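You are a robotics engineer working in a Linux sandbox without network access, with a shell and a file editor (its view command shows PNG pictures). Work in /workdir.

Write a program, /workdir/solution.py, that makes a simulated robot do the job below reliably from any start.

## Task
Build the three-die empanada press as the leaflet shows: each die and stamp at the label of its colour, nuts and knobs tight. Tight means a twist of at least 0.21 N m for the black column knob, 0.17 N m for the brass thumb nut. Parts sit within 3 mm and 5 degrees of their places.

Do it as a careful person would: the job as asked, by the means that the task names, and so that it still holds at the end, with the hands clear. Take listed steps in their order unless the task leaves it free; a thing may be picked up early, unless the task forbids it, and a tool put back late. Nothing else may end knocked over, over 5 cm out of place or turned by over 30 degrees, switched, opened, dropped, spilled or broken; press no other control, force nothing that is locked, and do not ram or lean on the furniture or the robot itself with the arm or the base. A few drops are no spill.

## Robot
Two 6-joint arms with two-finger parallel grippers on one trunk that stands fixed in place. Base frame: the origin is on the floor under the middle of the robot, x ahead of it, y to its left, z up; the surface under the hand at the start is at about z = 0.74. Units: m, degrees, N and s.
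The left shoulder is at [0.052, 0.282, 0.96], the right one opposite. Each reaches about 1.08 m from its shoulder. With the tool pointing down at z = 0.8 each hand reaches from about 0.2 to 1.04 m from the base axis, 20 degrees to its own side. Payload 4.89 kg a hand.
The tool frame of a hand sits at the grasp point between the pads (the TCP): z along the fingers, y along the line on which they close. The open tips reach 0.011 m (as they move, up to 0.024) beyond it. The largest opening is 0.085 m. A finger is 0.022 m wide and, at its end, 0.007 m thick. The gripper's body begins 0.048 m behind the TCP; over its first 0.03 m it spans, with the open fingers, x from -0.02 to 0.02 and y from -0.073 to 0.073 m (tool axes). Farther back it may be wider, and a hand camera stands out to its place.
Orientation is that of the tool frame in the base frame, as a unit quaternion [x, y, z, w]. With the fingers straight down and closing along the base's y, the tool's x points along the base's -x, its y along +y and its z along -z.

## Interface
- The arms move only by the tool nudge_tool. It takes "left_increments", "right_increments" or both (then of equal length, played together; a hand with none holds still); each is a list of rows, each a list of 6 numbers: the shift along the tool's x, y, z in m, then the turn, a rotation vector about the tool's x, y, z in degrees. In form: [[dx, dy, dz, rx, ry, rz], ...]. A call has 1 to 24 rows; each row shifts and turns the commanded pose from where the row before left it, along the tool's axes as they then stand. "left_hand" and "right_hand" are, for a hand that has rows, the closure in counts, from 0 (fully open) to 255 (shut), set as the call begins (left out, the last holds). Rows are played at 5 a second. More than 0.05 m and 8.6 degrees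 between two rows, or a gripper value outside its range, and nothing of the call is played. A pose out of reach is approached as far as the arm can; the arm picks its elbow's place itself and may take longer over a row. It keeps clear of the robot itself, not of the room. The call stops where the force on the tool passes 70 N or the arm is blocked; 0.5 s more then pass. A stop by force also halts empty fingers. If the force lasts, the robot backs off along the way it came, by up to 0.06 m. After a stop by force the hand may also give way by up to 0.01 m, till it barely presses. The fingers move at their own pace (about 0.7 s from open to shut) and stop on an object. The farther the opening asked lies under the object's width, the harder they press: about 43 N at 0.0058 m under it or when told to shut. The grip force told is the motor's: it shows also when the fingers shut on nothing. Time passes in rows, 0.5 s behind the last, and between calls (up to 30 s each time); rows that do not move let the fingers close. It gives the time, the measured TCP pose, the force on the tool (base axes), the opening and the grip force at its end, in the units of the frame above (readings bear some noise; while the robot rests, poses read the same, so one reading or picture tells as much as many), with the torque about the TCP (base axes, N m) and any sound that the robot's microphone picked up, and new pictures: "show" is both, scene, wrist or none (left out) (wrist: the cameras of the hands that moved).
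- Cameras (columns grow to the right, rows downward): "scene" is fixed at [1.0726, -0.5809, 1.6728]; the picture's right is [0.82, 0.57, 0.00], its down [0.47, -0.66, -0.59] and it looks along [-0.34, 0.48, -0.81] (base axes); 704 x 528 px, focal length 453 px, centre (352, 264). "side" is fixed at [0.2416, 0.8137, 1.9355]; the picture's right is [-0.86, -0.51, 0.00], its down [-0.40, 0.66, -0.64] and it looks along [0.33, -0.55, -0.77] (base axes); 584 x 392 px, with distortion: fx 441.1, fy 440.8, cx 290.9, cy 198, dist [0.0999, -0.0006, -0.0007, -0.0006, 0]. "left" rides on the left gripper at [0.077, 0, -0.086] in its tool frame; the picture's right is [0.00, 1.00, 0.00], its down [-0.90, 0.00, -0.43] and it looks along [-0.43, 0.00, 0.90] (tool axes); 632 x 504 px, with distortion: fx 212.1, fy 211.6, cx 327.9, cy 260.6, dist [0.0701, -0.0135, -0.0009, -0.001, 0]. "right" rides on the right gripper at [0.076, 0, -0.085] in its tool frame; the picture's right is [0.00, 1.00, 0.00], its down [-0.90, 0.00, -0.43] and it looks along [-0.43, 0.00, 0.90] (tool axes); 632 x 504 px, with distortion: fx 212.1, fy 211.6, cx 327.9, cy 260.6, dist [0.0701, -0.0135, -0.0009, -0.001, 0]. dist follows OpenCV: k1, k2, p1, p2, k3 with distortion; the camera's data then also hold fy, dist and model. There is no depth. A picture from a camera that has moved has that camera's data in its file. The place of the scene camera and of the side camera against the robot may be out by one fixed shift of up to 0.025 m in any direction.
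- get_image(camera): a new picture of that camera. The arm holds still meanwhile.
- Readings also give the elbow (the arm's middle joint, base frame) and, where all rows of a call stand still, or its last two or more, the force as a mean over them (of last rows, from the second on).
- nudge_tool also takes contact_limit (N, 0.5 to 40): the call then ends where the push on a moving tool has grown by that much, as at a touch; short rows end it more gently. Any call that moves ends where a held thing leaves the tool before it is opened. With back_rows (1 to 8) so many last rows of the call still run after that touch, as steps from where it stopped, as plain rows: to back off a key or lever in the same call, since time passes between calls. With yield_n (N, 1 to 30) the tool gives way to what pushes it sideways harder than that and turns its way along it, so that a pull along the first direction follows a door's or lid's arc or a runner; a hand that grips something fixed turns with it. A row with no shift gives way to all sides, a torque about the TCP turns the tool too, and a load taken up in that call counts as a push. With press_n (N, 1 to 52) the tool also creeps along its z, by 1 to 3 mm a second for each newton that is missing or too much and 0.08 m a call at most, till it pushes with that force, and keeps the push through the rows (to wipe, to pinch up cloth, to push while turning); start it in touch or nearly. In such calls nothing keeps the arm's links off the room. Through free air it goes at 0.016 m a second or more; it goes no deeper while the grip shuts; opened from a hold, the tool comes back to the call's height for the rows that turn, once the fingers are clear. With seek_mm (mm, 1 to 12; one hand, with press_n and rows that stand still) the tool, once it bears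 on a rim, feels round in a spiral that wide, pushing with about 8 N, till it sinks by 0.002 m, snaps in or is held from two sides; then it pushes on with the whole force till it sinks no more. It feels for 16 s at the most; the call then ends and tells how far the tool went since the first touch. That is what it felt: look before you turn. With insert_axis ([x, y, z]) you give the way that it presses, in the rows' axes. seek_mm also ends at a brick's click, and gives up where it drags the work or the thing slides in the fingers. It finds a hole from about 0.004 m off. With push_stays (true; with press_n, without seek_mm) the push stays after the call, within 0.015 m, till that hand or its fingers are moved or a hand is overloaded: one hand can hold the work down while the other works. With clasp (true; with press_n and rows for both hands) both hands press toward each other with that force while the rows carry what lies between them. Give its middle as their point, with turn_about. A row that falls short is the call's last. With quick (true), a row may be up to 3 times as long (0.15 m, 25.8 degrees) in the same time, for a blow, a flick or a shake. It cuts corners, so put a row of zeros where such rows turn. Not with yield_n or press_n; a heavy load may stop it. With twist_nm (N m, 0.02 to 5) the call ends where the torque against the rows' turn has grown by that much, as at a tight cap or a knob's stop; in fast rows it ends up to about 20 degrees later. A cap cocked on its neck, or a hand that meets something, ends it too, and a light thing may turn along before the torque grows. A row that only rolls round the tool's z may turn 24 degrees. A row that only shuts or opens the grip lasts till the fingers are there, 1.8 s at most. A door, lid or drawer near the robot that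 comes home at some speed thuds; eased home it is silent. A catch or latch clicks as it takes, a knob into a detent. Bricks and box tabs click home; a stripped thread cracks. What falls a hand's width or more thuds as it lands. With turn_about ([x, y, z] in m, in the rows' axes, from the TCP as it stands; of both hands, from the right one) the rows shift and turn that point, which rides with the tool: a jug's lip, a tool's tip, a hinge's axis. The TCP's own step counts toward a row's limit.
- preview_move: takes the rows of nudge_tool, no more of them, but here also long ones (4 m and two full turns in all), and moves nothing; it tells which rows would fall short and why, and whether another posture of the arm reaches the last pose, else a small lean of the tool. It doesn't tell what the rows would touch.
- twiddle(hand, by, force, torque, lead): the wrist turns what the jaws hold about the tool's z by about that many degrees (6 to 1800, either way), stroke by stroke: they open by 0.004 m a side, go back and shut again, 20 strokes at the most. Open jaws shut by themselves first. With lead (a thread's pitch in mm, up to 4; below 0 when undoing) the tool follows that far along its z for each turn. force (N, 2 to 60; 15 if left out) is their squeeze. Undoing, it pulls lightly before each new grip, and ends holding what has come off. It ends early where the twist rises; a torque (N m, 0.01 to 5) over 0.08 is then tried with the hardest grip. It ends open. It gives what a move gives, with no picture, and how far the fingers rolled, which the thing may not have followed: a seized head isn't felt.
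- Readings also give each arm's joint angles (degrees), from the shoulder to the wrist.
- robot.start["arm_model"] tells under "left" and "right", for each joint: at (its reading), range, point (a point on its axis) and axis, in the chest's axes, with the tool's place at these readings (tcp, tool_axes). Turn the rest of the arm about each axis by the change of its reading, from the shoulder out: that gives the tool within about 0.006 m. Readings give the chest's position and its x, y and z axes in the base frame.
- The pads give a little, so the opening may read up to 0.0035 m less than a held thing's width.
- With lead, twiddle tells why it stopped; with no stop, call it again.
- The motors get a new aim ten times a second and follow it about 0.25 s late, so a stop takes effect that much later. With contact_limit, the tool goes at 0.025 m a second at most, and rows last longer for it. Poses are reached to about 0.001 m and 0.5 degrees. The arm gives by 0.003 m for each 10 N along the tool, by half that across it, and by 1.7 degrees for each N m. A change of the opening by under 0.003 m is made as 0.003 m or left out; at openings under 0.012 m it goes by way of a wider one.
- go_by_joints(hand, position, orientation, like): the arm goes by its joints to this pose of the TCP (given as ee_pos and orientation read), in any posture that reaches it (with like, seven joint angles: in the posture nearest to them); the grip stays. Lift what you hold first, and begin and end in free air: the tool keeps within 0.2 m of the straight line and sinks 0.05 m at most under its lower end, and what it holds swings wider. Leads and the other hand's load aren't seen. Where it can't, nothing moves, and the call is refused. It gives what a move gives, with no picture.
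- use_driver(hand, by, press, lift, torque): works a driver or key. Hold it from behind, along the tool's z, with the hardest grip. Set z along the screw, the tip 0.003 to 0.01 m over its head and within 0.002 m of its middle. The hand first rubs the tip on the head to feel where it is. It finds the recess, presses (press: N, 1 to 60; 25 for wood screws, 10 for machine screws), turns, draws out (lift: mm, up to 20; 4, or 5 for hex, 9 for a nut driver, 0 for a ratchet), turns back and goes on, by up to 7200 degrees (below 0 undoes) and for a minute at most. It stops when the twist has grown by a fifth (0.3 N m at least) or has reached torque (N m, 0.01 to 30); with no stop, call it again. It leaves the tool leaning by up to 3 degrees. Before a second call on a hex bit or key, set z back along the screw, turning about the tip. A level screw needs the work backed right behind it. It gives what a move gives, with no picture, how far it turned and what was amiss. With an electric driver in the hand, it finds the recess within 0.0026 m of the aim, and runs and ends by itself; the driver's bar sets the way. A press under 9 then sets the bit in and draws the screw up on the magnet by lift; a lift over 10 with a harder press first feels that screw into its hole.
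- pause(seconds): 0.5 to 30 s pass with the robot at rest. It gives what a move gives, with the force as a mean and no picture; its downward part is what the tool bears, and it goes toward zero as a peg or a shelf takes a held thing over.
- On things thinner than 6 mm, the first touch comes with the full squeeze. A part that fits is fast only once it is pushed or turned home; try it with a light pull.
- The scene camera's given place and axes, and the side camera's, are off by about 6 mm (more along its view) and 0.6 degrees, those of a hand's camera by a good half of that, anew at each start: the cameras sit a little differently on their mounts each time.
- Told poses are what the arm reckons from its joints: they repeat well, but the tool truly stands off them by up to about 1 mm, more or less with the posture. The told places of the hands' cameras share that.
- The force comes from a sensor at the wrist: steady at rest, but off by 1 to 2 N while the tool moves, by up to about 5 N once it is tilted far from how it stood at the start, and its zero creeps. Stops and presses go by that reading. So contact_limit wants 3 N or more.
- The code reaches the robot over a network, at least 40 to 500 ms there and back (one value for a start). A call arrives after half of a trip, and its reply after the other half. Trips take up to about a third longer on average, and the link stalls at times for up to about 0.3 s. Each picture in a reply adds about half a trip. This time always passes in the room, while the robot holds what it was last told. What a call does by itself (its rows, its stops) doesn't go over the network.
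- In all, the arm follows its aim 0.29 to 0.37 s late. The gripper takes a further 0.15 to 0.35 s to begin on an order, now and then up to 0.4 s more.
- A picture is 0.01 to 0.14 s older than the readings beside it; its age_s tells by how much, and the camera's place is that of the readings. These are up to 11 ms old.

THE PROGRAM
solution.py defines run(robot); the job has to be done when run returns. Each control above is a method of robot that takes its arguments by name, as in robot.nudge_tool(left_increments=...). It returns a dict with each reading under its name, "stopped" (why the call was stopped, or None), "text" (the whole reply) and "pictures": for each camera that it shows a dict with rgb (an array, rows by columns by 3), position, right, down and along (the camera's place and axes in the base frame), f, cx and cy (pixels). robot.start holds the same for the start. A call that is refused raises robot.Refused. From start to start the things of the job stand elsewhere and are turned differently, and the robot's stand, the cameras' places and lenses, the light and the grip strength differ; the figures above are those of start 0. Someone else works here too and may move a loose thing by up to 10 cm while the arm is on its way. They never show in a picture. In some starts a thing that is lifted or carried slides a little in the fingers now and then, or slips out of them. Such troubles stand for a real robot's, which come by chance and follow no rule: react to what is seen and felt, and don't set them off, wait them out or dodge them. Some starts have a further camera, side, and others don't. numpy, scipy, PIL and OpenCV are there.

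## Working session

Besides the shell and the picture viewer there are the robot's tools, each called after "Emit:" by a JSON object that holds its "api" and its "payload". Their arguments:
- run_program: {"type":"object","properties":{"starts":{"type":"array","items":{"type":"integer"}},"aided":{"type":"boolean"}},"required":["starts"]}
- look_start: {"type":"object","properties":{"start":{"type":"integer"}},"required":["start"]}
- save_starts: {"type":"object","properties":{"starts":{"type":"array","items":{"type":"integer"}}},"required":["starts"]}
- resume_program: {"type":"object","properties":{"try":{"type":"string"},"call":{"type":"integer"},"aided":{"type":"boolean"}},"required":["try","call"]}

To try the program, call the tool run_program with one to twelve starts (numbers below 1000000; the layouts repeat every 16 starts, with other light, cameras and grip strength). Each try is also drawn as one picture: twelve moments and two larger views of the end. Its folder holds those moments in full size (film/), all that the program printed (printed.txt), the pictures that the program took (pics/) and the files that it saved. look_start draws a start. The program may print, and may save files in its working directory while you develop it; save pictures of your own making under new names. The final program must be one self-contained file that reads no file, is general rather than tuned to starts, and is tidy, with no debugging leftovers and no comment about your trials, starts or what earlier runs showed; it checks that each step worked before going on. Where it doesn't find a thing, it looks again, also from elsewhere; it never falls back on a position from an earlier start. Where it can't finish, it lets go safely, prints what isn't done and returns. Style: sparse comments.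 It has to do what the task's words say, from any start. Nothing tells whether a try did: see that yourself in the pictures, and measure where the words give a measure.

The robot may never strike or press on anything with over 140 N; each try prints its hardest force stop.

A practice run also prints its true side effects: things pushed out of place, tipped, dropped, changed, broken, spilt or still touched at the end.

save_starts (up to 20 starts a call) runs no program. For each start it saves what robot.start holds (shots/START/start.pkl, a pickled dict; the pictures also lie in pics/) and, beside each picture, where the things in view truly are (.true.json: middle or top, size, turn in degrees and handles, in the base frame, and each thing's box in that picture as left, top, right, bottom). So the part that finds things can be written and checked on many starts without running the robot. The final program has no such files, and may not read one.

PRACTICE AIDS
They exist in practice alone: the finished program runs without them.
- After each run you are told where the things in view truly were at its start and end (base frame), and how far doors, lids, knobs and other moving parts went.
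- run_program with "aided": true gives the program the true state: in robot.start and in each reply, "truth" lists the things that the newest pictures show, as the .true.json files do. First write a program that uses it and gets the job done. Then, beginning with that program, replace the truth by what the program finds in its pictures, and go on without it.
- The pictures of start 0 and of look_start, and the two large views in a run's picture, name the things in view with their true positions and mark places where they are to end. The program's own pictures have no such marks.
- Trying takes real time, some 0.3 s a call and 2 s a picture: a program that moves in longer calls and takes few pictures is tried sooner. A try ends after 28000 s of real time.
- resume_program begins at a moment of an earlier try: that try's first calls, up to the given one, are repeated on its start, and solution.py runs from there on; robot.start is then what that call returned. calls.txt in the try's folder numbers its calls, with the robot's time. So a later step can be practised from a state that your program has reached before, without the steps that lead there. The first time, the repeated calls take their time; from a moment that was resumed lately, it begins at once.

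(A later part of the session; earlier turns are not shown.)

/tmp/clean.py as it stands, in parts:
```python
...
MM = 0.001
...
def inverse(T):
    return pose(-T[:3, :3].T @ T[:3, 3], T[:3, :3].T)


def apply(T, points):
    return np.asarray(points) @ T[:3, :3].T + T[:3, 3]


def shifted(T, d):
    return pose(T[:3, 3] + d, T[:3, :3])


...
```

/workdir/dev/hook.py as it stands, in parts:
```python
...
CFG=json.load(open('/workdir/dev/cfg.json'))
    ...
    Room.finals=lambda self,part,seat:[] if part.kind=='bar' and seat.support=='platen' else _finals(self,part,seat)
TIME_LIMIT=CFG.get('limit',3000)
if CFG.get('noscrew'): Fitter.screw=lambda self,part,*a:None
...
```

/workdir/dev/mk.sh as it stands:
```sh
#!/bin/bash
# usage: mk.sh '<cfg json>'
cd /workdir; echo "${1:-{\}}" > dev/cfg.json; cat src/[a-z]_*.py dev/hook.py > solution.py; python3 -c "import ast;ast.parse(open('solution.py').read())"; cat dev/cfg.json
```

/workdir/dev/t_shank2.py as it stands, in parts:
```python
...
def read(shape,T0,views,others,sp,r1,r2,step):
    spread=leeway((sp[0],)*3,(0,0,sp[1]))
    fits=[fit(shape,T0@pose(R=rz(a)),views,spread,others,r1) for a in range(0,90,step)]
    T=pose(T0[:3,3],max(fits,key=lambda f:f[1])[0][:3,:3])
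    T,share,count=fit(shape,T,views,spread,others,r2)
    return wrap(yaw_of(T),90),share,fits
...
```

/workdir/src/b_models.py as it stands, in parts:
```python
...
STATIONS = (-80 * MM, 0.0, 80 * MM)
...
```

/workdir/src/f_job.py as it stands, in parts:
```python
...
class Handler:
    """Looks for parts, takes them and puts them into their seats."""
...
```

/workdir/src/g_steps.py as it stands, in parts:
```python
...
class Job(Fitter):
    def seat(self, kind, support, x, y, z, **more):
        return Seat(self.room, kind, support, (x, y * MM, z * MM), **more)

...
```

```bash
cd /workdir; cat src/f_job.py
```

```text
# ---------------------------------------------------------------- handling parts

class Handler:
    """Looks for parts, takes them and puts them into their seats."""

    def __init__(self, robot):
        self.link = Link(robot)
        self.arms = [Arm(self.link, 'left'), Arm(self.link, 'right')]
        self.room = Room(self.arms)
        self.handled = None

    def note(self, *words):
        pass

    def partner(self, arm):
        return self.arms[arm is self.arms[0]]

    def go(self, arm, goal, opening=None, alone=True, **options):
        """Moves to a pose by a free way; the last stretch is felt for where it passes close to something."""
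        room = self.room
        if alone:
            self.park(self.partner(arm))
        arm.trim()
        path = self.route(arm, goal, max(arm.opening, opening or 0))
        width, load = arm.opening if opening is None else opening, room.load(arm.held, arm.in_hand)
        close = []
        while len(path) > 1 and room.free(arm, path[-1], width, room.others(), 8 * MM, 8 * MM, load) is None:
            close.insert(0, path.pop())
        if not close:
            return arm.move(path, opening=opening, quick=not arm.held, **options)
        arm.move(path, opening=opening, quick=not arm.held)
        return arm.move(close, contact_limit=9, **options)

    def route(self, arm, goal, opening):
        """A free way to the goal; if there is no direct one, the hand is drawn in towards the shoulder first."""
        for start in self.room.departures(arm, opening):
            first, last = (arm.drawn_in(T, 0.12, 0.05) for T in (start, goal))
            detours = [[], [first], [last], [first, last]]
            if not arm.held and not arm.flipped:
                detours += [[self.resting(arm)], [first, self.resting(arm), last]]
            for detour in detours:
                stops = [start, *detour, goal]
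                legs = [self.room.way(arm, a, b, opening, arm.held, arm.in_hand) for a, b in zip(stops, stops[1:])]
                if all(legs):
                    return sum(legs, [] if start is arm.aim else [start])
        raise Failed(f'no free way for the {arm.name} arm')

    def resting(self, arm):
        q = joints_for(arm.side, pose([0.47, 0.68 * arm.side, 1.08], tool_axes(40 * arm.side, 10, 0)))
        q[6] = np.clip(arm.read('joint angles')[6], -165, 165)
        return arm_at(arm.side, q)[0]

    def park(self, arm):
        if not arm.parked:
            self.go(arm, self.resting(arm), alone=False)
            arm.parked = True

    def look_from(self, arm, point, heading, lean, spin, **options):
        """A view from about this pose, or None where the arm cannot get there."""
        for back, swing in itertools.product((0, 0.03), (0, 10, 20, -10, 30, -20)):
            T = pose(np.array(point) - [back, 0, 0], tool_axes(heading + swing * arm.side, lean, spin))
            if arm.reaches(T) and self.room.free(arm, T, WIDE, self.room.others(), 0.015, 0.022) is not None:
                return self.go(arm, T, WIDE if arm.opening < 0.08 else None, look=True, **options)
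        return None

    def look_around(self, centre, size):
        options = [(*self.room.viewpoints(arm, centre, size), arm) for arm in self.arms]
        poses, _, arm = max(options, key=lambda o: o[1] - 0.3 * o[2].parked)
        views = []
        for T in poses:
            with contextlib.suppress(Failed):
                views.append(self.go(arm, T, WIDE if arm.opening < 0.08 else None, look=True))
        return views

    # ------------------------------------------------------------ survey

    def survey(self):
        room, views = self.room, {arm: [] for arm in self.arms}
        room.table, room.base, room.parts, room.leaflets = TABLE_Z + 0.055, None, [], []
        for arm in self.arms:
            arm.mount[:] = 0

        def look(arm, *where, **options):
            view = self.look_from(arm, *where, **options)
            if view:
                views[arm].append(view)

        def all_views():
            return [view for arm in self.arms for view in views[arm]]

        for x, lean in ((0.72, 12), (0.8, 25)):
            for arm, y in itertools.product(self.arms, (0.2, 0.48)):
                look(arm, [x, 0.03 + y * arm.side, 1.0], 0, lean, 0, alone=False)
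                arm.parked = True
            found = find_base(all_views(), TABLE_Z)
            if found:
                break
        else:
            raise Failed('the base of the press is not in sight')
        base, room.flavours = found
        room.base = Part('base', base, fitted=True)
        room.leaflets = [Part('leaflet', base @ pose([x, 0.08, 0]) @ SIDEWAYS) for x in (-0.12, 0.12)]
        facing = yaw_of(base) + 90
        for arm in self.arms:
            for across, back, z, heading, lean, spin in (
                    (0.06, 0.07, 0.14, 0, 25, 0), (0.11, 0.04, 0.16, 0, 20, -90), (0.08, 0.11, 0.105, 10, 45, 180),
                    (-0.04, 0.12, 0.105, -8, 45, 180)):
                look(arm, apply(base, [-across * arm.side, -back, z]), facing + heading * arm.side, lean,
                     spin * arm.side)
            near = Plane(views[arm][2:], base[2, 3] + SHAPES['base'].top, base[:2, 3] - 0.2, base[:2, 3] + 0.2)
            room.base.T = rough = calibrate(views[arm], find_labels(near, base)[1], room.flavours, 5 * MM)
            spots = apply(rough, [[x * arm.side, -0.018, SHAPES['base'].top] for x in STATIONS[1::-1]])
            felt = shifted(rough, UP * self.touch(arm, spots, 6 * MM))
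            self.note('rough', rough[:3, 3] / MM, (felt - rough)[2, 3] / MM)
            for y in (0.2, 0.46):
                look(arm, [base[0, 3] - 0.27, 0.03 + y * arm.side, 0.97], 15 * arm.side, 25, 180)
            arm.parked = True
            arm.frames['base'] = calibrate(views[arm], felt, room.flavours, 0)
            self.note('cal', arm.name, arm.frames['base'][:3, 3] / MM, yaw_of(arm.frames['base']),
                      arm.mount[:3] / MM, np.degrees(arm.mount[3:]))
        a, b = (arm.frames['base'] for arm in self.arms)
        room.base.T = between(a, b, 1, 90)[0]
        room.base.T[:3, 3] = (a + b)[:3, 3] / 2
        room.table = room.base.T[2, 3]
        room.mark_bench(*find_bench(all_views(), room.base.T))
        room.parts = detect(STOCK, all_views(), room.table, room.others())
        for x, y in ((0.62, 0.33), (0.82, 0.42), (0.66, 0.08), (0.62, 0.55)):
            missing = self.missing()
            if not missing:
                break
            self.note('missing', missing)
            for arm in self.arms:
                look(arm, [x, 0.03 + y * arm.side, 0.93], 10 * arm.side, 35, 180)
            room.parts += detect(missing, all_views(), room.table, room.others())
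        for arm in self.arms:
            arm.parked = False

    def missing(self):
        left = {kind: count - sum(p.kind == kind for p in self.room.parts) for kind, count in STOCK.items()}
        return {kind: count for kind, count in left.items() if count}

    # ------------------------------------------------------------ keeping track

    def still_there(self, part, views, reaches=(7, 4, 2.5, 1.5)):
        """Updates the pose of a loose part. Returns whether it lies about where it was."""
        T, share, count = fit(part.shape, part.T, views, lying_freely(part), self.room.others(part), reaches)
        self.note('refit', part, (T - part.T)[:2, 3] / MM, wrap(yaw_of(T) - yaw_of(part.T)), share, count)
        close = apart(T, part.T) < 5 * MM and abs(wrap(yaw_of(T) - yaw_of(part.T))) < 6
        if close:
            usual = {'spring': 0.35, 'bar': 0.55, 'platen': 0.55}.get(part.kind, 0.45)
            part.lost = share < (0.2 if part.faint else usual)
        else:
            part.lost = share < 0.55 or (share < 0.75 and not could_be(part.kind, tint_of(part.shape, T, views)))
        stayed = close and not part.lost
        part.squared &= stayed
        if not part.lost:
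            part.T = T
        return stayed

    def neighbours_stayed(self, part, view):
        """Whether the loose parts around this one are still where the plan took them to be."""
        stayed = True
        for other in self.room.others(part):
            if other.fitted or other.lost or apart(other.T, part.T) > 0.17 + other.shape.radius / 2:
                continue
            points = apply(other.T, np.vstack([other.shape.face, other.shape.corners]))
            if view.shows(points, self.room.others(other)).mean() < 0.85:
                continue
            share = fit(other.shape, other.T, [view], leeway((3, 3, 0), (0, 0, 2 * bool(other.shape.period))),
                        self.room.others(other))[1]
            if share < 0.36:
                self.note('neighbour', other, share)
                stayed = False
                with contextlib.suppress(Failed):
                    self.find_again(other)
        return stayed

    def read_shank(self, part):
        """Finds how the square shank under a stamp's head is turned."""
        arm = self.arms[int(part.T[1, 3] < 0)]
        views = [self.look_from(arm, part.T[:3, 3] + 0.062 * UP, heading * arm.side, 35, 0)
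                 for heading in (-40, -12, 16)]
        views = [view for view in views if view]
        if not views or not self.still_there(part, views) and part.lost:
            return
        spread = leeway((1, 1, 1), (0, 0, 8))
        fits = [fit(SHAPES['shank'], part.T @ pose(R=rz(a)), views, spread, self.room.others(part), (2.5, 1.5, 1.5))
                for a in range(0, 90, 6)]
        T = pose(part.T[:3, 3], max(fits, key=lambda f: f[1])[0][:3, :3])
        T, share, count = fit(SHAPES['shank'], T, views, spread, self.room.others(part), (2, 1.5, 1.5))
        self.note('shank', part, wrap(yaw_of(T), 90), share, count)
        part.T, part.squared = pose(part.T[:3, 3], T[:3, :3]), share > 0.35

    def find_again(self, part, seat=None):
        """Looks for a part that is not where it was, first nearby and then all over the table."""
        part.lost, part.squared = True, False
        search, best = Search(part, self.room, seat), (0.9, None, None)
        for near, guesses, views in self.closer_looks(part, search):
            merit, T = search.identify(views, near, guesses)
            self.note('identify', part, near / MM, len(views), merit, *(() if T is None else (T[:3, 3] / MM, tilt_of(T))))
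            if merit > best[0]:
                best = merit, T, views
            if merit > 1.12:
                break
        _, T, views = best
        if T is None:
            raise Failed(f'the {part} is not in sight')
        part.faint = np.linalg.norm(apply(T, part.shape.centre) - part.centre) < 4 * MM
        part.T, part.lost = T, False
        if tilt_of(T) < 6 and part.corners[:, 2].min() < self.room.table + 4 * MM:
            level = pose(np.r_[part.centre[:2], self.room.table], rz(yaw_of(T)))
            if part.corners[:, 2].max() < self.room.table + part.shape.height + 4 * MM:
                part.T = fit(part.shape, level, views, lying_freely(Part(part.kind, level)), search.known)[0]

    def closer_looks(self, part, search):
        """Follows up one lead after another. Gives its spot, its likely poses and views from all round it."""
        last, views, tried = part.centre[:2], [], []
        sides = sorted(self.arms, key=lambda a: -a.side * last[1])
        nearby = [(sides[0], np.clip(last[0] - 0.16, 0.55, 0.82), last[1] + dy) for dy in (0, 0.13, -0.13)]
        far = [(arm, x, 0.03 + y * arm.side) for arm in sides
               for x, y in ((0.6, 0.12), (0.6, 0.48), (0.85, 0.42), (0.85, 0.12))]
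        for stands, low, high in ((nearby, last - 0.25, last + 0.25), (far, BENCH_LOW, BENCH_HIGH)):
            for arm, x, y in stands:
                with contextlib.suppress(Failed):
                    views += filter(None, [self.look_from(arm, [x, y, 0.96], 10 * arm.side, 25, 180)])
            for near, guesses in search.leads(list(views), low, high) if views else ():
                if all(np.linalg.norm(near - spot) > 0.015 for spot in tried):
                    tried.append(near)
                    close = self.look_around(near, part.shape.radius / 2 if part.shape.radius > 0.06 else 0)
                    views += close[::2]
                    if len(close) > 1:
                        yield near, guesses, close

    def check_hold(self, arm, view):
        """Measures how the part sits in the fingers. Returns whether that is about as it was taken to."""
        part = arm.held
        T = view.tool @ arm.in_hand
        closing = view.tool[:3, 1]
        axes = rz(math.degrees(math.atan2(closing[1], closing[0])) - 90)
        twist = {'pad': 3, 'platen': 2}.get(part.kind, 0.3 if part.shape.period else 0)
        spread = leeway((3, 0.4, 1.5), (0.5, 2, twist))
        seen, share, count = fit(part.shape, T, [view], spread, close=True, axes=axes)
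        first = share
        if share < 0.56:
            pads = apply(view.tool, UP * (tip_reach(arm.opening) - 8 * MM))
            tilts = (0, -5, 5, -11, 11) if part.shape.period else (0,)
            turns = {'pad': (0, -8, 8), 'platen': np.arange(-18, 19, 1.5)}.get(part.kind, (0,))
            for x, tilt, turn in itertools.product((0, -4, 4, -8, 8) if len(turns) < 4 else (0,), tilts, turns):
                seed = moved(T, leeway((x, 0, 0), (0, tilt, turn)), pads, axes)
                other = fit(part.shape, seed, [view], spread, close=True, axes=axes)
                if other[1] > max(share, first + 0.15) and other[2] > 0.6 * count:
                    seen, share = other[:2]
        self.note('hold', part, (seen - T)[:3, 3] @ axes / MM, np.degrees(rotvec((seen @ inverse(T))[:3, :3])) @ axes,
                  first, share, count)
        if share < 0.35 and count > 12:
            raise Failed(f'the {part} does not sit in the fingers as it should')
        if share < 0.45:
            return True
        if tilt_of(seen) < 2.5:
            seen = turned(seen, rz(yaw_of(seen)) @ seen[:3, :3].T, apply(seen, part.shape.centre))
        arm.in_hand = inverse(view.tool) @ seen
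        return np.linalg.norm(apply(seen, part.shape.corners) - apply(T, part.shape.corners), axis=1).max() < 5 * MM

    # ------------------------------------------------------------ taking and leaving

    def take(self, part, seat):
        """Brings the part into a hand that can reach the seat. Returns that arm and the part's target pose;
        there is no arm where the part has fallen into its seat."""
        for arm in self.arms:
            if arm.held:
                self.put_aside(arm)
        if self.handled and self.handled.lost and self.handled is not part:
            with contextlib.suppress(Failed):
                self.find_again(self.handled)
        for _ in range(14):
            self.handled = part
            if part.lost:
                self.find_again(part, seat)
            if seat.holds(part.T):
                return None, seat.T
            ready = not self.room.astray(part)
            if ready and part.kind == 'stamp' and not part.squared:
                self.read_shank(part)
                ready = part.squared
            if part.lost:
                continue
            plan = self.room.plan(part, seat) if ready else None
            if plan is None:
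                self.set_right(part)
                continue
            grip, target, direct = plan
            self.note('plan', part, grip.family, grip.heading, 'direct' if direct else target[:2, 3])
            if self.pick(part, grip):
                if direct:
                    return grip.arm, target
                self.set_down(grip.arm, target)
        raise Failed(f'the {part} could not be taken')

    def set_right(self, part):
        """One step towards having the part upright on bare table: it is moved, or else a loose part in the way."""
        neighbours = [p for p in self.room.others(part) if not p.fitted and clash(p, part, 0.045)]
        for one in [part] + sorted(neighbours, key=lambda p: -depth_in([p], [part.centre])):
            plan = self.room.righting(one)
            if plan:
                grip, T = plan
                self.note('right', one, tilt_of(one.T), grip.arm.name, grip.cost, 180 - tilt_of(one.T @ grip.G), T[:3, 3] / MM, tilt_of(T))
                if self.pick(one, grip):
                    self.set_down(grip.arm, T)
                    one.lost = True
                if one.lost and one is not part:
                    self.find_again(one)
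                return
        raise Failed(f'no hand gets at the {part} as it lies')

    def pick(self, part, grip):
        """Grasps the part, unless a last look shows that it or a neighbour has moved."""
        self.handled, T = part, self.viewpoint(part, grip)
        roomy = self.room.free(grip.arm, T, WIDE, self.room.others(), 5 * MM) is not None
        view = self.go(grip.arm, T, WIDE if roomy else grip.opening, look=True)
        if self.still_there(part, [view]) and self.neighbours_stayed(part, view):
            self.grasp(part, grip)
        return grip.arm.held is part

    def viewpoint(self, part, grip):
        """A pose over the grip, stood up where the camera would otherwise see the part from the side."""
        T = shifted(part.T @ grip.G, UP * 0.045)
        if T[2, 0] < -0.1:
            upright = T @ pose(R=ry(-math.degrees(math.asin(T[2, 0]))))
            if self.room.free(grip.arm, upright, WIDE, self.room.others(), 0.01) is not None:
                return upright
        return T

    def grasp(self, part, grip):
        arm, goal = grip.arm, part.T @ grip.G
        top = part.corners[:, 2].max()
        ready = shifted(goal, UP * np.clip(top - goal[2, 3] + 0.032, 0.012, 0.04))
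        arm.move([shifted(goal, UP * 0.045), ready], opening=grip.opening)
        if arm.feel(arm.trimmed(goal), 6, 4.5 * MM) and arm.tool[2, 3] > goal[2, 3] + 3 * MM:
            arm.move([shifted(goal, UP * 0.05)])
            raise Failed(f'the fingers met something above the {part}')
        arm.move([], opening=SHUT)
        self.note('grasp', part, (arm.tool - goal)[:3, 3] / MM, arm.opening / MM, arm.read('finger_force'))
        if not -4 * MM < arm.opening - grip.width < 2.5 * MM or arm.opening < 2 * MM:
            arm.move([shifted(goal, UP * 0.05)], opening=grip.opening)
            raise Failed(f'the fingers missed the {part}')
        arm.held, arm.held_width, arm.in_hand = part, arm.opening, inverse(arm.tool) @ part.T
        arm.in_hand[1, 3], part.turned, part.faint = inverse(grip.G)[1, 3], 0.0, False

    def let_go(self, arm, rise=0.04, **options):
        part, arm.held = arm.held, None
        part.T = arm.tool @ arm.in_hand
        return arm.move(between(arm.aim, shifted(arm.aim, UP * rise), 0.015, 8),
                        opening=min(WIDE, arm.held_width + 10 * MM), **options)

    def set_down(self, arm, T):
        part, goal = arm.held, T @ inverse(arm.in_hand)
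        self.go(arm, shifted(goal, UP * 0.016))
        arm.feel(shifted(goal, -UP * 2 * MM), 4, 2 * MM)
        self.let_go(arm)
        part.squared = False
        if tilt_of(T) < 1:
            part.T = pose(np.r_[part.T[:2, 3], self.room.table], rz(yaw_of(part.T)))

    def put_aside(self, arm):
        """Stands the held part on the nearest free spot of the table, or lets go as low over it as the hand can."""
        room, part, now = self.room, arm.held, arm.tool @ arm.in_hand
        grip = Grip(arm, inverse(arm.in_hand), arm.held_width, 0)
        spots = [T for T in room.vacant(now[:2, 3]) if room.has_room(part, T, 0.03, 'collar')]
        swings = (0, 25, -25, 60, -60, 120, -120)
        for lift, spot, swing in itertools.product((0, 0.012, 0.04, 0.09), spots[:300:2], swings):
            T = spot @ pose(UP * lift, rz(yaw_of(now) + swing))
            if arm.reaches(T @ grip.G) and room.has_room(part, T) and any(room.rated([grip], T, part, 8 * MM, 3 * MM)):
                if room.carries(part, grip, now, T):
                    return self.set_down(arm, T)
        raise Failed(f'there is no spot for the {part}')

    def locate_platen(self, arm, views, doubt):
        """Measures where the platen, which has play on its columns, sits as this arm reckons it."""
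        platen = next(p for p in self.room.parts if p.kind == 'platen')
        T = arm.frames.get('platen', arm.frames['base']) @ pose(UP * PLATEN_Z)
        others = self.room.others(platen)
        if arm.held:
            others.append(Part(arm.held.kind, views[0].tool @ arm.in_hand))
        seen, share, count = fit(platen.shape, T, views, leeway((doubt, doubt, doubt / 3), (0, 0, doubt / 3)), others,
                                 (2.5, 1.5, 1.5))
        self.note('platen', arm.name, (seen - T)[:3, 3] / MM, wrap(yaw_of(seen) - yaw_of(T)), share, count)
        arm.frames['platen'] = (seen if share > 0.5 and count > 40 else T) @ pose(-UP * PLATEN_Z)

    def reckoned(self, arm, seat, planned):
        """A planned pose in a seat, as this arm reckons it."""
        return arm.frames[seat.support] @ inverse(self.room.base.T) @ planned

    def insert(self, arm, seat, planned):
        """Lowers the held part into its seat."""
        part, target = arm.held, functools.partial(self.reckoned, arm, seat, planned)

        def above(height):
            return shifted(target() @ inverse(arm.in_hand), UP * height)

        for search in (4, 7):
            view = self.go(arm, above(seat.entry + 12 * MM), look=not arm.flipped)
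            for _ in range(3):
                if not view or self.check_hold(arm, view):
                    break
                if self.room.free(arm, above(seat.release + 2 * MM), arm.opening, self.room.others(), 0) is None:
                    raise Failed(f'the {part} has slid too far in the fingers')
                view = arm.move(between(arm.aim, above(seat.entry + 12 * MM), 3 * MM, 1), look=True)
            if view and seat.support == 'platen':
                self.locate_platen(arm, [view], 0.5)
            arm.move([arm.trimmed(above(seat.entry + 5 * MM))], contact_limit=9)
            if apart(arm.tool, arm.aim) > 0.35 * MM:
                arm.move([arm.trimmed(above(seat.entry + 3 * MM), 0.7)])
            arm.trim(0.5)
            if self.sink(arm, seat, target(), search) < seat.sure:
                return
            arm.move([above(seat.entry + 12 * MM)])
        raise Failed(f'the {part} did not go in')

    def sink(self, arm, seat, target, search):
        """Goes down, and feels for the way in where the part stands on a rim. Returns the gap that is left."""
        def gap():
            return (arm.tool @ arm.in_hand - target)[2, 3]

        before, seeks = 1.0, 0
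        while gap() > seat.release + seat.slack:
            sinking, before = gap() < before - 1.5 * MM, gap()
            if sinking and not seat.entry - 1.5 * MM < before < seat.entry + MM:
                goal = shifted(arm.aim, -UP * (before - (seat.release or -1.5 * MM)))
                arm.feel(goal, 5, (4 if before > 0.025 else 2) * MM)
                self.note('down', gap() / MM, (arm.tool @ arm.in_hand - target)[:2, 3] / MM, arm.force)
                continue
            seeks += 1
            if seeks > 2:
                break
            if seat.kind == 'stamp' and before > seat.entry - 5 * MM:
                self.peck(arm, shifted(target @ inverse(arm.in_hand), UP * seat.entry), 0.3 * seeks * search * MM)
            else:
                arm.play([], rest=2, press_n=8, seek_mm=search, insert_axis=arm.down_axis())
            self.note('seek', gap() / MM, (arm.tool @ arm.in_hand - target)[:2, 3] / MM, arm.force)
        return gap() if apart(arm.tool @ arm.in_hand, target) < 5 * MM else seat.entry

    def peck(self, arm, rim, radius):
        """Tries spots in a ring, lifting the part between them: a tall one would tip if it were dragged."""
        for angle in (0, 180, 90, 270, 45, 225, 135, 315):
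            spot = shifted(rim, radius * rz(angle)[:, 0])
            arm.move([shifted(arm.aim, UP * ((rim - arm.aim)[2, 3] + 2.5 * MM)), shifted(spot, UP * 2.5 * MM)])
            arm.trim(0.5)
            arm.feel(shifted(spot, -UP * 7 * MM), 5, 1.2 * MM)
            self.note('peck', angle, (arm.tool - rim)[:3, 3] / MM, arm.force)
            if (rim - arm.tool)[2, 3] > 5 * MM:
                return

    def sits(self, part, target, view):
        """Whether the picture shows the part at the target."""
        spread = leeway((2, 2, 3), (3, 3, 3 if part.shape.period else 0))
        T, share, count = fit(part.shape, target, [view], spread, self.room.others(part))
        self.note('inspect', part, (T - target)[:3, 3] / MM, tilt_of(T), wrap(yaw_of(T) - yaw_of(target)), share, count)
        return share > 0.45 and apart(T, target) < 4.5 * MM and tilt_of(T) < 5

    def confirm(self, arm, part, target, view=None):
        """Makes sure that a part sits in its place, looking from elsewhere too."""
        if view and self.sits(part, target, view):
            return
        for swing in (20, -20):
            view = self.look_from(arm, target[:3, 3] + UP * (part.shape.height + 0.05),
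                                  yaw_of(self.room.base.T) + 90 + swing, 45, 180)
            if view and self.sits(part, target, view):
                return
        raise Failed(f'the {part} is not in its place')

    def touch(self, arm, points, doubt=3 * MM, force=4):
        """Presses on one of the points with the shut finger tips. Returns how far above it they came to rest."""
        options, depth = [], doubt + force * 0.9 * MM
        for point, swing, (lean, spin, cost) in itertools.product(points, range(-60, 61, 10), STANCES):
            goal = pads_at(point, swing, lean, spin, SHUT)
            q = arm.joints(shifted(goal, -UP * depth))
            if q is not None and q[3] > 15:
                strain = max(0, 35 - q[3]) / 15 + np.abs(q - arm.read('joint angles')).max() / 60
                options.append((cost + strain, goal))
        for _, goal in sorted(options, key=lambda o: o[0]):
            if self.room.free(arm, shifted(goal, UP * 0.01), SHUT, self.room.others(), 7.5 * MM, -1) is not None:
                break
        else:
            raise Failed('the finger tips cannot get to the spot')
        self.go(arm, shifted(goal, UP * (doubt + 8 * MM)), SHUT)
        if not arm.feel(shifted(goal, -UP * depth), force, 2 * MM, rest=1):
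            arm.move([shifted(goal, UP * 0.03)])
            raise Failed('the finger tips felt nothing')
        height = arm.tool[2, 3] - goal[2, 3]
        self.note('touch', height / MM, arm.force)
        arm.move([shifted(goal, UP * 0.03)])
        return height
```

```bash
cd /workdir; python3 - <<'E'
s=open('dev/hook.py').read()
if "'offset'" not in s:
    s=s.replace("TIME_LIMIT=CFG","""if CFG.get('offset'):
    _reck=Handler.reckoned
    def reck(self,arm,seat,planned):
        T=_reck(self,arm,seat,planned)
        if seat.kind!='stamp': return T
        k=int(np.argmin([abs(apply(inverse(self.room.base.T),planned[:3,3])[0]-x) for x in STATIONS]))
        return shifted(T,np.r_[CFG['offset'][k],0]*MM)
    Handler.reckoned=reck
TIME_LIMIT=CFG""")
    open('dev/hook.py','w').write(s)
E
cat src/g_steps.py; dev/mk.sh '{"resume":[["032_start79",333]],"until":"stamp 3","offset":[[1.8,0.3],[-0.6,1.7],[-1.9,-1.7]]}'
```

```text
# ---------------------------------------------------------------- the job

TIME_LIMIT = 4500


class Job(Fitter):
    def seat(self, kind, support, x, y, z, **more):
        return Seat(self.room, kind, support, (x, y * MM, z * MM), **more)

    def choose(self, kind, colour=None):
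        """A loose part of this kind; one that has not been seen yet counts as lost."""
        loose = [p for p in self.room.parts if p.kind == kind and not p.fitted and colour in (None, p.colour)]
        if not loose:
            loose = [Part(kind, shifted(self.room.base.T, [-0.17, 0, 0]), colour)]
            loose[0].lost = True
            self.room.parts += loose
        return max(loose, key=lambda p: (p is self.handled, not p.lost, p.T[1, 3]))

    def place(self, seat, colour=None, tamp=None):
        part = self.choose(seat.kind, colour)
        arm, planned = self.take(part, seat)
        view = None
        if arm:
            self.insert(arm, seat, planned)
            view = self.let_go(arm, look=True)
        self.settle(arm, part, seat, planned, tamp, view)
        return part

    def settle(self, arm, part, seat, planned, tamp, view=None):
        """Pushes a part home at the tamping point, if it has one, and makes sure that it sits in its place."""
        hand = arm or self.arms[int(planned[1, 3] < 0)]
        target = self.reckoned(hand, seat, planned)
        part.T, part.fitted = planned, True
        try:
            if tamp:
                point = apply(target, np.array([tamp]) * MM)
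                doubt = 3 * MM + max(0, seat.release - 6.5 * MM)
                if all(self.touch(hand, point, doubt, force) > 2.5 * MM for force in (6, 12)):
                    raise Failed(f'the {part} has not gone all the way down')
            if arm:
                self.confirm(arm, part, target, view)
        except Failed:
            part.fitted = False
            raise

    def die(self, k):
        if k == 1:
            seat = self.seat('die', 'base', STATIONS[k], 0, 18, entry=7, sure=8, release=6.5, period=360,
                             grips=SHALLOW_DIE_GRIP)
            self.place(seat, self.room.flavours[k], tamp=(0, -17, 20))
        else:
            seat = self.seat('die', 'base', STATIONS[k], 0, 18, entry=7, sure=3.5, period=360)
            self.place(seat, self.room.flavours[k])

    def pad(self, k):
        seat = self.seat('pad', 'base', STATIONS[k], 2.8, 27, entry=11, sure=9, release=6.5, period=360)
        self.place(seat, tamp=(0, 2, 12))

    def spring(self, k):
        self.place(self.seat('spring', 'base', COLUMNS[k], 0, 18, entry=85, sure=10))

    def platen(self):
        self.place(self.seat('platen', 'base', 0, 0, PLATEN_Z / MM, entry=35, sure=8, slack=5, period=360))

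    def collar(self, k):
        self.place(self.seat('collar', 'base', COLUMNS[k], 0, 83.5, entry=19.5, sure=10))

    def fasten(self, seat, travel, pitch, needed):
        started = [p for p in self.room.parts if p.kind == seat.kind and p.fitted and apart(p.T, seat.T) < 5 * MM]
        self.screw(started[0] if started else self.place(seat), seat, travel * MM, pitch * MM, needed)

    def knob(self, k):
        self.fasten(self.seat('knob', 'base', COLUMNS[k], 0, 99.5, entry=4, sure=2.4), 7, 1.25, 0.21)

    def find_platen(self):
        base = self.room.base.T
        for arm in sorted(self.arms, key=lambda a: a.parked):
            views = [self.look_from(arm, apply(base, [x * arm.side, -0.03, 0.165]), yaw_of(base) + 90, 45, 180)
                     for x in (-0.06, 0.02)]
            self.locate_platen(arm, [view for view in views if view], 1.5)

    def stamp(self, k):
        self.place(self.seat('stamp', 'platen', STATIONS[k], 0, 60, entry=22, sure=8, period=90), self.room.flavours[k])

    def bar(self):
        part = self.choose('bar')
        seat = self.seat('bar', 'platen', 0, 0, 94, entry=21, sure=8, period=180)
        if part.lost:
            self.find_again(part, seat)
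        arm = next((arm for arm in self.arms if arm.held is part), None)
        if not arm and (seat.holds(part.T) or self.room.finals(part, seat)):
            self.place(seat)
            return
        seat = self.seat('bar', 'platen', 0, 0, 94, entry=21, sure=17, release=13.5)
        arm = arm or self.hand_over(part, seat)
        self.insert(arm, seat, seat.T)
        arm.held, part.T = None, seat.T
        arm.move([arm.aim @ pose(-0.004 * k * UP) for k in range(1, 11)], opening=15 * MM)
        self.right_wrist(arm)
        self.settle(arm, part, seat, seat.T, (0, 0, 10))

    def nut(self, k):
        self.fasten(self.seat('nut', 'platen', STUDS[k], 0, 111, entry=4, sure=2.4), 7, 1.0, 0.17)

    def steps(self):
        return ([('look the table over', self.survey, ())]
                + [(f'die {k + 1}', self.die, (k,)) for k in (0, 2, 1)]
                + [(f'pad {k + 1}', self.pad, (k,)) for k in range(3)]
                + [(f'spring {k + 1}', self.spring, (k,)) for k in range(2)]
                + [('platen', self.platen, ())]
                + [(f'collar {k + 1}', self.collar, (k,)) for k in range(2)]
                + [(f'knob {k + 1}', self.knob, (k,)) for k in range(2)]
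                + [('look at the platen', self.find_platen, ())]
                + [(f'stamp {k + 1}', self.stamp, (k,)) for k in range(3)]
                + [('bar', self.bar, ())]
                + [(f'nut {k + 1}', self.nut, (k,)) for k in range(2)])

    def recover(self, for_good=False):
        """Gets the hands empty and clear after a step has gone wrong. A wrist that is turned over cannot set
        its part down gently, and so keeps it for another try."""
        self.room.blocker = None
        for arm in sorted(self.arms, key=lambda a: a.held is not None):
            with contextlib.suppress(Failed):
                if arm.held and (for_good or not arm.flipped):
                    self.put_aside(arm)
                if not arm.held:
                    self.right_wrist(arm)
        if self.handled and not self.handled.fitted and all(arm.held is None for arm in self.arms):
            self.handled.lost = True

    def attempt(self, name, step, arguments):
        """Tries a step until it works. A slip is chance, and uses up less patience than any other trouble."""
        patience = 10
        while patience > 0 and self.link.reply['time'] < TIME_LIMIT:
            try:
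                step(*arguments)
                return True
            except Failed as trouble:
                print(f'{name}: {trouble}')
                self.note('TROUBLE', name, trouble)
                patience -= 1 if isinstance(trouble, Dropped) else 2
                self.recover()
        return False

    def build(self):
        steps = self.steps()
        while steps and self.attempt(*steps[0]):
            steps.pop(0)
        self.recover(for_good=True)
        for arm in self.arms:
            with contextlib.suppress(Failed):
                self.park(arm)
        print('not done: ' + ', '.join(step[0] for step in steps) if steps else 'the press is built')


def run(robot):
    Job(robot).build()
{"resume":[["032_start79",333]],"until":"stamp 3","offset":[[1.8,0.3],[-0.6,1.7],[-1.9,-1.7]]}
```

```bash
cd /workdir; cat src/f_more.py; cat src/d_arm.py
```

```text
# ---------------------------------------------------------------- turning knobs and nuts

class Strokes:
    """One hand that turns a knob or a nut clockwise, lets go, and goes back for the next stroke."""

    def __init__(self, part, T, grips, travel, pitch):
        self.part, self.T, self.travel, self.run_down = part, T, travel, 360 * travel / pitch
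        self.arm, self.grip, self.span = grips[0].arm, grips[0], 8.0 * (len(grips) - 1)
        self.marks = np.linspace(0, self.span, math.ceil(self.span / 20) + 1)
        self.zero = np.zeros(len(self.marks))

    def at(self, angle, further=0.0):
        sunk = self.travel * min(1.0, (self.part.turned + further) / self.run_down)
        return shifted(spun(self.T @ self.grip.G, -angle, self.T[:3, 3]), -UP * sunk)

    def angle(self):
        return self.span / 2 - wrap(yaw_of(self.arm.tool @ inverse(self.at(0))) + self.span / 2)

    def twist(self):
        arm = self.arm
        moment = arm.read('moment') + np.cross(arm.tool[:3, 3] - self.T[:3, 3], arm.read('wrist_force'))
        return moment[2] - np.interp(self.angle(), self.marks, self.zero)

    def take_zero(self):
        """The sensor's zero shifts with the posture, so it is read along the stroke with the fingers open."""
        readings = []
        for angle in self.marks[::-1]:
            self.arm.move([self.at(angle)], rest=1)
            readings.insert(0, self.twist())
        self.zero = np.array(readings)

    def go_back(self):
        angle = self.angle()
        self.part.turned += angle
        self.arm.move([self.at(a) for a in np.r_[np.arange(angle, 0, -16)[1:], 0]], opening=self.grip.opening,
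                      quick=True, rest=1)
        self.arm.trim()
        self.zero += 0.5 * self.twist()

    def turn(self, needed):
        """One stroke. Returns whether it met resistance."""
        rise = (self.zero - np.minimum.accumulate(self.zero)).max()
        stopped = self.arm.play([self.at(a, a) for a in np.arange(8, self.span + 1, 8)], opening=SHUT,
                                twist_nm=0.85 * needed + rise)
        self.note('turn', self.part.turned, self.angle(), self.twist(), self.arm.opening / MM, bool(stopped))
        if abs(self.arm.opening - self.grip.width) > 5 * MM:
            self.part.fitted = False
            raise Failed(f'the {self.part} is not between the fingers')
        return bool(stopped) or self.twist() > 0.8 * needed

    def tighten(self, needed):
        """Turns in small steps, reading the twist at rest. Returns 2 where it got far above the needed one,
        1 where it got above it and the fingers then slipped round the corners, as weak ones do, or else 0."""
        shares = [0.0]
        for angle in np.arange(3, min(self.span, 70), 3):
            self.arm.play([self.at(angle)], opening=SHUT if angle == 3 else None, rest=1)
            shares.append(self.twist() / needed)
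            if shares[-1] > 2.4 or min(shares[-2:]) > 1.9 or angle > 20 and max(shares) < 0.6:
                break
        self.note('creep', self.part.turned, np.round(np.array(shares) * needed, 2), self.arm.opening / MM)
        twice, slump = np.sort(shares)[-2], (np.maximum.accumulate(shares) - shares).max()
        return 2 if shares[-1] > 2.4 or twice > 1.8 else int(twice > 1.2 and slump > 1.3)

    def run(self, needed):
        """Goes on until the part has proved tight in grip after grip, or has had far more turns than it needs."""
        proof = 0
        for _ in range(math.ceil((max(0, self.run_down - self.part.turned) + 900) / self.span) + 8):
            if not proof:
                resisted = self.turn(needed)
                self.go_back()
                if self.part.turned < self.run_down * (0.7 if resisted else 1.05):
                    continue
            more = self.tighten(needed)
            proof = proof + more if more else 0
            if proof >= 3:
                return True
            self.go_back()
        return False


class Fitter(Handler):
    """Also turns knobs and nuts, and passes the bar from hand to hand."""

    def screw(self, part, seat, travel, pitch, needed):
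        """Runs a knob or a nut down its thread and tightens it."""
        grips = self.room.stroke(part, shifted(seat.T, -UP * travel))
        arm = grips[0].arm
        T = arm.frames[seat.support] @ seat.local
        strokes = Strokes(part, T, grips, travel, pitch)
        strokes.note = self.note
        self.go(arm, shifted(strokes.at(strokes.span), UP * 0.03), strokes.grip.opening)
        arm.feel(arm.trimmed(strokes.at(strokes.span)), 6)
        strokes.take_zero()
        self.note('stroke', arm.name, strokes.span, strokes.grip.G[2, 2], np.round(strokes.zero, 2))
        try:
            tight = strokes.run(needed)
        finally:
            arm.move([shifted(arm.aim, UP * 0.04)], opening=strokes.grip.opening)
        if not tight:
            raise Failed(f'the {part} did not come tight')
        part.T, T = shifted(seat.T, -UP * travel), shifted(T, -UP * travel)
        if self.touch(arm, apply(T, [UP * part.shape.height]), 7 * MM) > 2.5 * MM:
            raise Failed(f'the {part} has not gone all the way down')

    # ------------------------------------------------------------ from hand to hand

    def level_grip(self, arm, seat):
        """A level grip on the faces of the bar, for a press too far away to reach from above."""
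        options = []
        for swing in (0, 12, -12, 24, -24):
            G = pose(np.array([-10 * arm.side, 8, 5]) * MM, tool_axes(90 + swing, 90, -90 * arm.side))
            G = G @ pose(-UP * tip_reach(10 * MM))
            q = [joints_for(arm.side, shifted(seat.T @ G, UP * z), True) for z in (0.01, 0.06)]
            if all(j is not None and j[3] > 20 for j in q):
                options.append((abs(swing) / 24 + abs(q[0][5] + 90) / 30, G))
        return min(options, key=lambda o: o[0], default=None)

    def hand_over(self, part, seat):
        """Has one hand pick the bar up off its middle and give it to the other one, whose wrist is turned over."""
        room = self.room
        takers = [(arm, self.level_grip(arm, seat)) for arm in self.arms]
        takers = sorted((t for t in takers if t[1]), key=lambda t: t[1][0] + t[0].side * part.T[1, 3] / 0.1)
        if not takers:
            raise Failed(f'no hand reaches the place of the {part}')
        taker, (_, G) = takers[0]
        giver = self.partner(taker)
        meeting = Seat(room, part.kind, 'base', (0, 0, 0), 0, 0, period=180,
                       grips=[((-50 * giver.side, 0), 1.5, 24, (90 - 90 * giver.side,), 0)])
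        # The more upright the pads, the longer their hold on the bar's sides.
        meeting.arms, meeting.stances = [giver], ((22, 180, 0), (35, 180, 1), (45, 180, 1.2))
        meeting.T = pose([min(0.8, room.base.T[0, 3] - 0.17), 0, room.table + 0.125], room.base.T[:3, :3])
        _, T = self.take(part, meeting)
        for _ in range(2):
            self.check_hold(giver, self.go(giver, T @ inverse(giver.in_hand), look=True))
        giver.move([giver.trimmed(T @ inverse(giver.in_hand))])
        between_arms = taker.frames['base'] @ inverse(giver.frames['base'])
        goal = between_arms @ meeting.T @ G
        taker.change_wrist(self.level_rest(taker), True)
        room.block_with(giver)
        self.go(taker, goal @ pose(-0.06 * UP), 0.035, alone=False)
        room.blocker = None
        if taker.feel(taker.trimmed(goal), 5, 5 * MM):
            raise Failed(f'the fingers met the {part} in passing it over')
        taker.move([], opening=SHUT)
        self.note('taken', taker.opening / MM, taker.force, giver.force)
        if not 6 * MM < taker.opening < 12.5 * MM:
            raise Failed(f'the fingers missed the {part}')
        giver.held = None
        taker.held, taker.held_width, taker.in_hand = part, taker.opening, inverse(G)
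        view = giver.move([shifted(giver.aim, UP * 0.06)], opening=0.05, look=True)
        T = inverse(between_arms) @ taker.tool @ taker.in_hand
        seen, share, count = fit(part.shape, T, [view], leeway((3, 3, 1), (0, 0, 3)), reaches=(6, 3, 1.5, 1.5))
        self.note('passed', (seen - T)[:3, 3] / MM, wrap(yaw_of(seen) - yaw_of(T)), share, count)
        if share > 0.45:
            taker.in_hand = inverse(taker.tool) @ between_arms @ shifted(seen, UP * (T - seen)[2, 3])
        room.block_with(taker)
        self.park(giver)
        room.blocker = None
        return taker

    def level_rest(self, arm):
        return pose([0.7, 0.42 * arm.side, 1.04], tool_axes(0, 90, -90 * arm.side))

    def right_wrist(self, arm):
        """Turns a wrist back that has been turned over."""
        if arm.flipped:
            self.go(arm, self.level_rest(arm), alone=False)
            arm.change_wrist(pose([0.62, 0.45 * arm.side, 1.05], tool_axes(0, 20, 0)), False)

# ---------------------------------------------------------------- moving an arm

SHUT, WIDE = 0.0, 0.085


class Dropped(Failed):
    """The part has left the fingers."""


class Link:
    """The robot and its latest reply."""

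    def __init__(self, robot):
        self.robot, self.reply = robot, robot.start

    def call(self, control, **arguments):
        try:
            self.reply = getattr(self.robot, control)(**arguments)
        except self.robot.Refused as refusal:
            raise Failed(f'the robot refused a move ({refusal})')
        return self.reply


class Arm:
    def __init__(self, link, name):
        self.link, self.name, self.side = link, name, 1 if name == 'left' else -1
        self.mount = np.zeros(6)
        self.frames = {}
        self.flipped = self.parked = False
        self.aim = self.tool
        self.held = self.in_hand = self.held_width = None

    def read(self, key):
        return self.link.reply[f'{self.name}_{key}']

    @property
    def tool(self):
        return pose(self.read('ee_pos'), Rotation.from_quat(self.read('orientation')).as_matrix())

    @property
    def opening(self):
        return float(np.clip(self.read('grip_width'), SHUT, WIDE))

    @property
    def force(self):
        return np.array(self.link.reply.get(f'{self.name}_mean force') or self.read('wrist_force'))

    def joints(self, T):
        return joints_for(self.side, T, self.flipped)

    def reaches(self, T):
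        """Whether the arm gets to this pose with its elbow still bent, and can rise from there."""
        q = self.joints(T)
        return q is not None and q[3] > 18 and self.joints(shifted(T, UP * 0.06)) is not None

    def drawn_in(self, T, distance, rise):
        inwards = (shoulder(self.side) - T[:3, 3]) * [1, 1, 0]
        return shifted(T, distance * inwards / np.linalg.norm(inwards) + rise * UP)

    def view(self):
        return View(self.link.reply['pictures'][self.name], self.tool, self.opening, self.mount)

    def play(self, poses, opening=None, rest=0, look=False, **options):
        """Moves through the poses, after setting the grip. Returns why it stopped early, if it did."""
        step, turn = (0.09, 20) if options.get('quick') else (0.046, 8.5)
        path = [self.aim] * (1 if opening is None else 2)
        for T in poses:
            path += between(path[-1], T, step, turn)
        path += [path[-1]] * max(rest, 2 * look, 2 - len(path))
        if opening is not None:
            options[f'{self.name}_hand'] = counts(opening)
        self.parked = False
        for first in range(0, len(path) - 1, 24):
            piece = path[first:first + 25]
            steps = [inverse(a) @ b for a, b in zip(piece, piece[1:])]
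            rows = [np.round(np.r_[s[:3, 3], np.degrees(rotvec(s[:3, :3]))], 7).tolist() for s in steps]
            if look and first + 25 >= len(path):
                options['show'] = 'wrist'
            stopped = self.link.call('nudge_tool', **{f'{self.name}_increments': rows}, **options)['stopped']
            self.aim = piece[-1]
            if stopped:
                self.aim = self.nearest(piece)
            if 'press_n' in options or self.distance(self.aim) > 12 * MM:
                self.aim = self.tool
                if not stopped and 'press_n' not in options:
                    stopped = 'the hand fell short of its aim'
            if self.held:
                self.check_grip(stopped)
            if stopped:
                return stopped
        return None

    def check_grip(self, stopped):
        if 'left the tool' in (stopped or '') or self.opening < min(self.held_width - 5 * MM, 0.6 * self.held_width):
            part, self.held = self.held, None
            part.T, part.lost = self.tool @ self.in_hand, True
            raise Dropped(f'the {part} slipped out of the {self.name} hand')

    def distance(self, T):
        off = inverse(T) @ self.tool
        return np.linalg.norm(off[:3, 3]) + 0.1 * np.linalg.norm(rotvec(off[:3, :3]))

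    def nearest(self, path):
        a, b = min(zip(path, path[1:]), key=lambda ends: self.distance(ends[0]) + self.distance(ends[1]))
        return min([a] + between(a, b, max(0.2 * MM, np.linalg.norm((b - a)[:3, 3]) / 30), 0.3), key=self.distance)

    def move(self, poses, **options):
        """A move through free air; returns the view at its end where one is asked for."""
        stopped = self.play(poses, **options)
        if stopped:
            raise Failed(f'the {self.name} arm was stopped: {stopped}')
        return self.view() if options.get('look') else None

    def trim(self, gain=1.0):
        """Takes the present error off the next move, so that it is the measured pose that ends at the goal."""
        error = self.tool @ inverse(self.aim)
        self.aim = pose(self.aim[:3, 3] + gain * (self.tool - self.aim)[:3, 3],
                        from_rotvec(gain * rotvec(error[:3, :3])) @ self.aim[:3, :3])

    def trimmed(self, goal, gain=1.0):
        self.trim(gain)
        return goal

    def feel(self, goal, limit=5.0, step=3 * MM, **options):
        """Goes straight to the goal unless it touches something. Returns whether it touched."""
        return self.play(between(self.aim, goal, step, 2), contact_limit=limit, **options) is not None

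    def down_axis(self):
        return np.round(self.aim[:3, :3].T @ -UP, 5).tolist()

    def change_wrist(self, T, flipped):
        q = joints_for(self.side, T, flipped)
        if q is None:
            raise Failed('no posture for turning the wrist over')
        self.link.call('go_by_joints', hand=self.name, position=T[:3, 3].tolist(),
                       orientation=Rotation.from_matrix(T[:3, :3]).as_quat().tolist(), like=q.tolist())
        self.flipped, self.aim, self.parked = self.read('joint angles')[5] < 0, self.tool, False
        if self.flipped != flipped or self.distance(T) > 10 * MM:
            raise Failed('the wrist did not turn over')
```

Emit:
{"api": "resume_program", "payload": {"try": "032_start79", "call": 333}}

```text
start 79: the program ran to its end; ended at 1140 s after 63 calls; force stops 0; side effects: none; picture: runs/034_start79/film.png
truly, at the start (base frame, m): red empanada die middle [0.714, 0.347, 0.75], turned -167.0 degrees; ejector pad middle [0.948, 0.32, 0.746], turned -133.0 degrees; red flavour stamp middle [0.706, -0.238, 0.757], turned -135.0 degrees; yellow empanada die middle [0.727, 0.181, 0.75], turned -84.0 degrees; ejector pad middle [0.777, 0.055, 0.746], turned 68.0 degrees; yellow flavour stamp middle [0.66, -0.361, 0.757], turned 46.0 degrees; green empanada die middle [0.815, 0.139, 0.75], turned -90.0 degrees; ejector pad middle [0.972, 0.192, 0.746], turned 130.0 degrees; green flavour stamp middle [0.725, -0.404, 0.757], turned -50.0 degrees; crimping platen middle [0.632, -0.091, 0.763], turned -91.0 degrees; blue clamp bar middle [0.796, -0.13, 0.745], turned 92.0 degrees; return spring middle [0.799, 0.372, 0.767], turned 60.0 degrees; stop collar middle [0.698, -0.09, 0.744], turned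 -160.0 degrees; return spring middle [0.75, 0.257, 0.767], turned -38.0 degrees; stop collar middle [0.796, -0.273, 0.744], turned -33.0 degrees; black column knob middle [0.892, -0.352, 0.751], turned 75.0 degrees
truly, at the end (base frame, m): red empanada die middle [0.93, 0.009, 0.768], turned -90.0 degrees; ejector pad middle [0.934, 0.009, 0.773], turned -90.0 degrees; red flavour stamp middle [0.93, 0.009, 0.818], turned -92.0 degrees; yellow empanada die middle [0.93, -0.07, 0.768], turned -90.0 degrees; ejector pad middle [0.934, -0.151, 0.773], turned -88.0 degrees; yellow flavour stamp middle [0.929, -0.07, 0.818], turned 88.0 degrees; green empanada die middle [0.931, -0.15, 0.768], turned -90.0 degrees; ejector pad middle [0.933, -0.071, 0.773], turned -89.0 degrees; green flavour stamp middle [0.929, -0.151, 0.818], turned -1.0 degrees; crimping platen middle [0.93, -0.071, 0.831], turned -90.0 degrees; blue clamp bar middle [0.796, -0.13, 0.745], turned 92.0 degrees; stop collar middle [0.93, 0.075, 0.828], turned -144.0 degrees; return spring middle [0.932, -0.215, 0.785], turned -61.0 degrees; stop collar middle [0.93, -0.215, 0.827], turned -36.0 degrees; black column knob middle [0.93, 0.075, 0.844], turned 85.0 degrees; brass thumb nut middle [0.727, -0.177, 0.749], turned -60.0 degrees
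```

```bash
cd /workdir; cat runs/034_start79/log.txt | cut -c1-220
```

```text
333 983 resumed /workdir/runs/032_start79/state_333.pkl 0.00
337 998 refit red stamp [-1.7 0.4] 0.00 0.70 123
337 998 shank red stamp -43.08 0.76 44
337 998 plan red stamp (right,(0.00,0.00),23.50,45,180) -90 direct
338 1005 refit red stamp [0.84 -0.818] 0.00 0.93 24
341 1010 grasp red stamp [-0.2 -0.27 0.48] 28.00 28.70
342 1015 hold red stamp [0.19 0.3 -0.49] [-0.14 0.36 -0] 0.68 0.68 23
342 1015 platen right [-0.23 -0.25 0.01] 0.09 0.79 111
345 1019 down 22.23 [0.705 0.621] [0.3 0.8 1.4]
347 1022 peck 0 [1.3 0.2 0.4] [0.1 1.4 0.9]
349 1026 peck 180 [-1.6 0 -6.5] [-2.6 2.1 1]
349 1026 seek 15.51 [-1.7 0.1] [-2.6 2.1 1]
350 1028 down 0.94 [-1.2 0.4] [-0.1 1.4 3.4]
351 1031 inspect red stamp [-1.3 -0.5 -0.6] 0.45 0.00 0.99 34
351 1031 DONE stamp 1 cpu 4
354 1042 refit yellow stamp [-1.5 -1.2] 0.00 0.72 123
354 1042 shank yellow stamp -42.86 0.86 44
354 1042 plan yellow stamp (right,(0.00,0.00),23.50,35,180) -90 direct
355 1049 refit yellow stamp [0.665 -0.602] 0.00 0.83 24
358 1055 grasp yellow stamp [0.09 0.45 0.67] 28.00 28.50
359 1060 hold yellow stamp [0.62 0.13 -0.58] [-0.06 0.26 0] 0.58 0.58 16
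359 1060 platen right [-0.01 0.2 -0.07] -0.17 0.75 100
361 1064 down 0.20 [0.416 -0.591] [1.1 0.6 2.1]
362 1067 inspect yellow stamp [0.4 -1 -0.5] 0.85 -0.00 0.97 24
362 1067 DONE stamp 2 cpu 8
365 1078 refit green stamp [-1.3 -0.7] 0.00 0.68 123
365 1078 shank green stamp 40.38 0.68 42
365 1078 plan green stamp (right,(0.00,0.00),23.50,35,180) -30 direct
366 1084 refit green stamp [0.354 -0.23] 0.00 0.87 24
369 1091 grasp green stamp [-0.2 0.42 -0.13] 27.60 29.10
370 1096 hold green stamp [0.21 0.11 -0.45] [-0.05 0.15 0] 0.61 0.61 16
370 1096 platen right [-0.13 0.62 -0.02] -0.08 0.70 142
372 1098 down 21.83 [0.839 -0.058] [0.7 0 2.7]
374 1102 peck 0 [1.8 -0 -0.1] [0.9 0 2.3]
376 1105 peck 180 [-1.1 -0.1 -0.1] [0.4 0.8 1.8]
378 1108 peck 90 [0.2 1.8 -1] [1.2 0.6 2.9]
380 1111 peck 270 [0.3 -1.3 -0.2] [0.9 0.5 2.6]
382 1114 peck 45 [0.7 1.7 -1.9] [0.5 0.9 1.1]
384 1118 peck 225 [-1.3 -0.5 -0.2] [1 0.8 1.7]
386 1121 peck 135 [-0.42 0.58 0.02] [1 0.6 2.1]
388 1124 peck 315 [0.48 -0.82 0.12] [1.2 1.2 2.6]
388 1124 seek 22.10 [0.278 -0.971] [1.2 1.2 2.6]
390 1127 peck 0 [2.8 -0.4 -0.1] [1 0.4 3.3]
392 1131 peck 180 [-2.6 -0.2 -0.2] [0.5 -0.4 2.7]
394 1134 peck 90 [0.9 2.3 -7.2] [1.1 0.7 1.7]
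394 1134 seek 14.80 [1 1.9] [1.1 0.7 1.7]
395 1137 down -0.09 [1.1 2.3] [0.6 0.3 4.8]
396 1139 inspect green stamp [1.1 0.8 -0.9] 1.04 0.00 0.93 24
396 1139 DONE stamp 3 cpu 11
```

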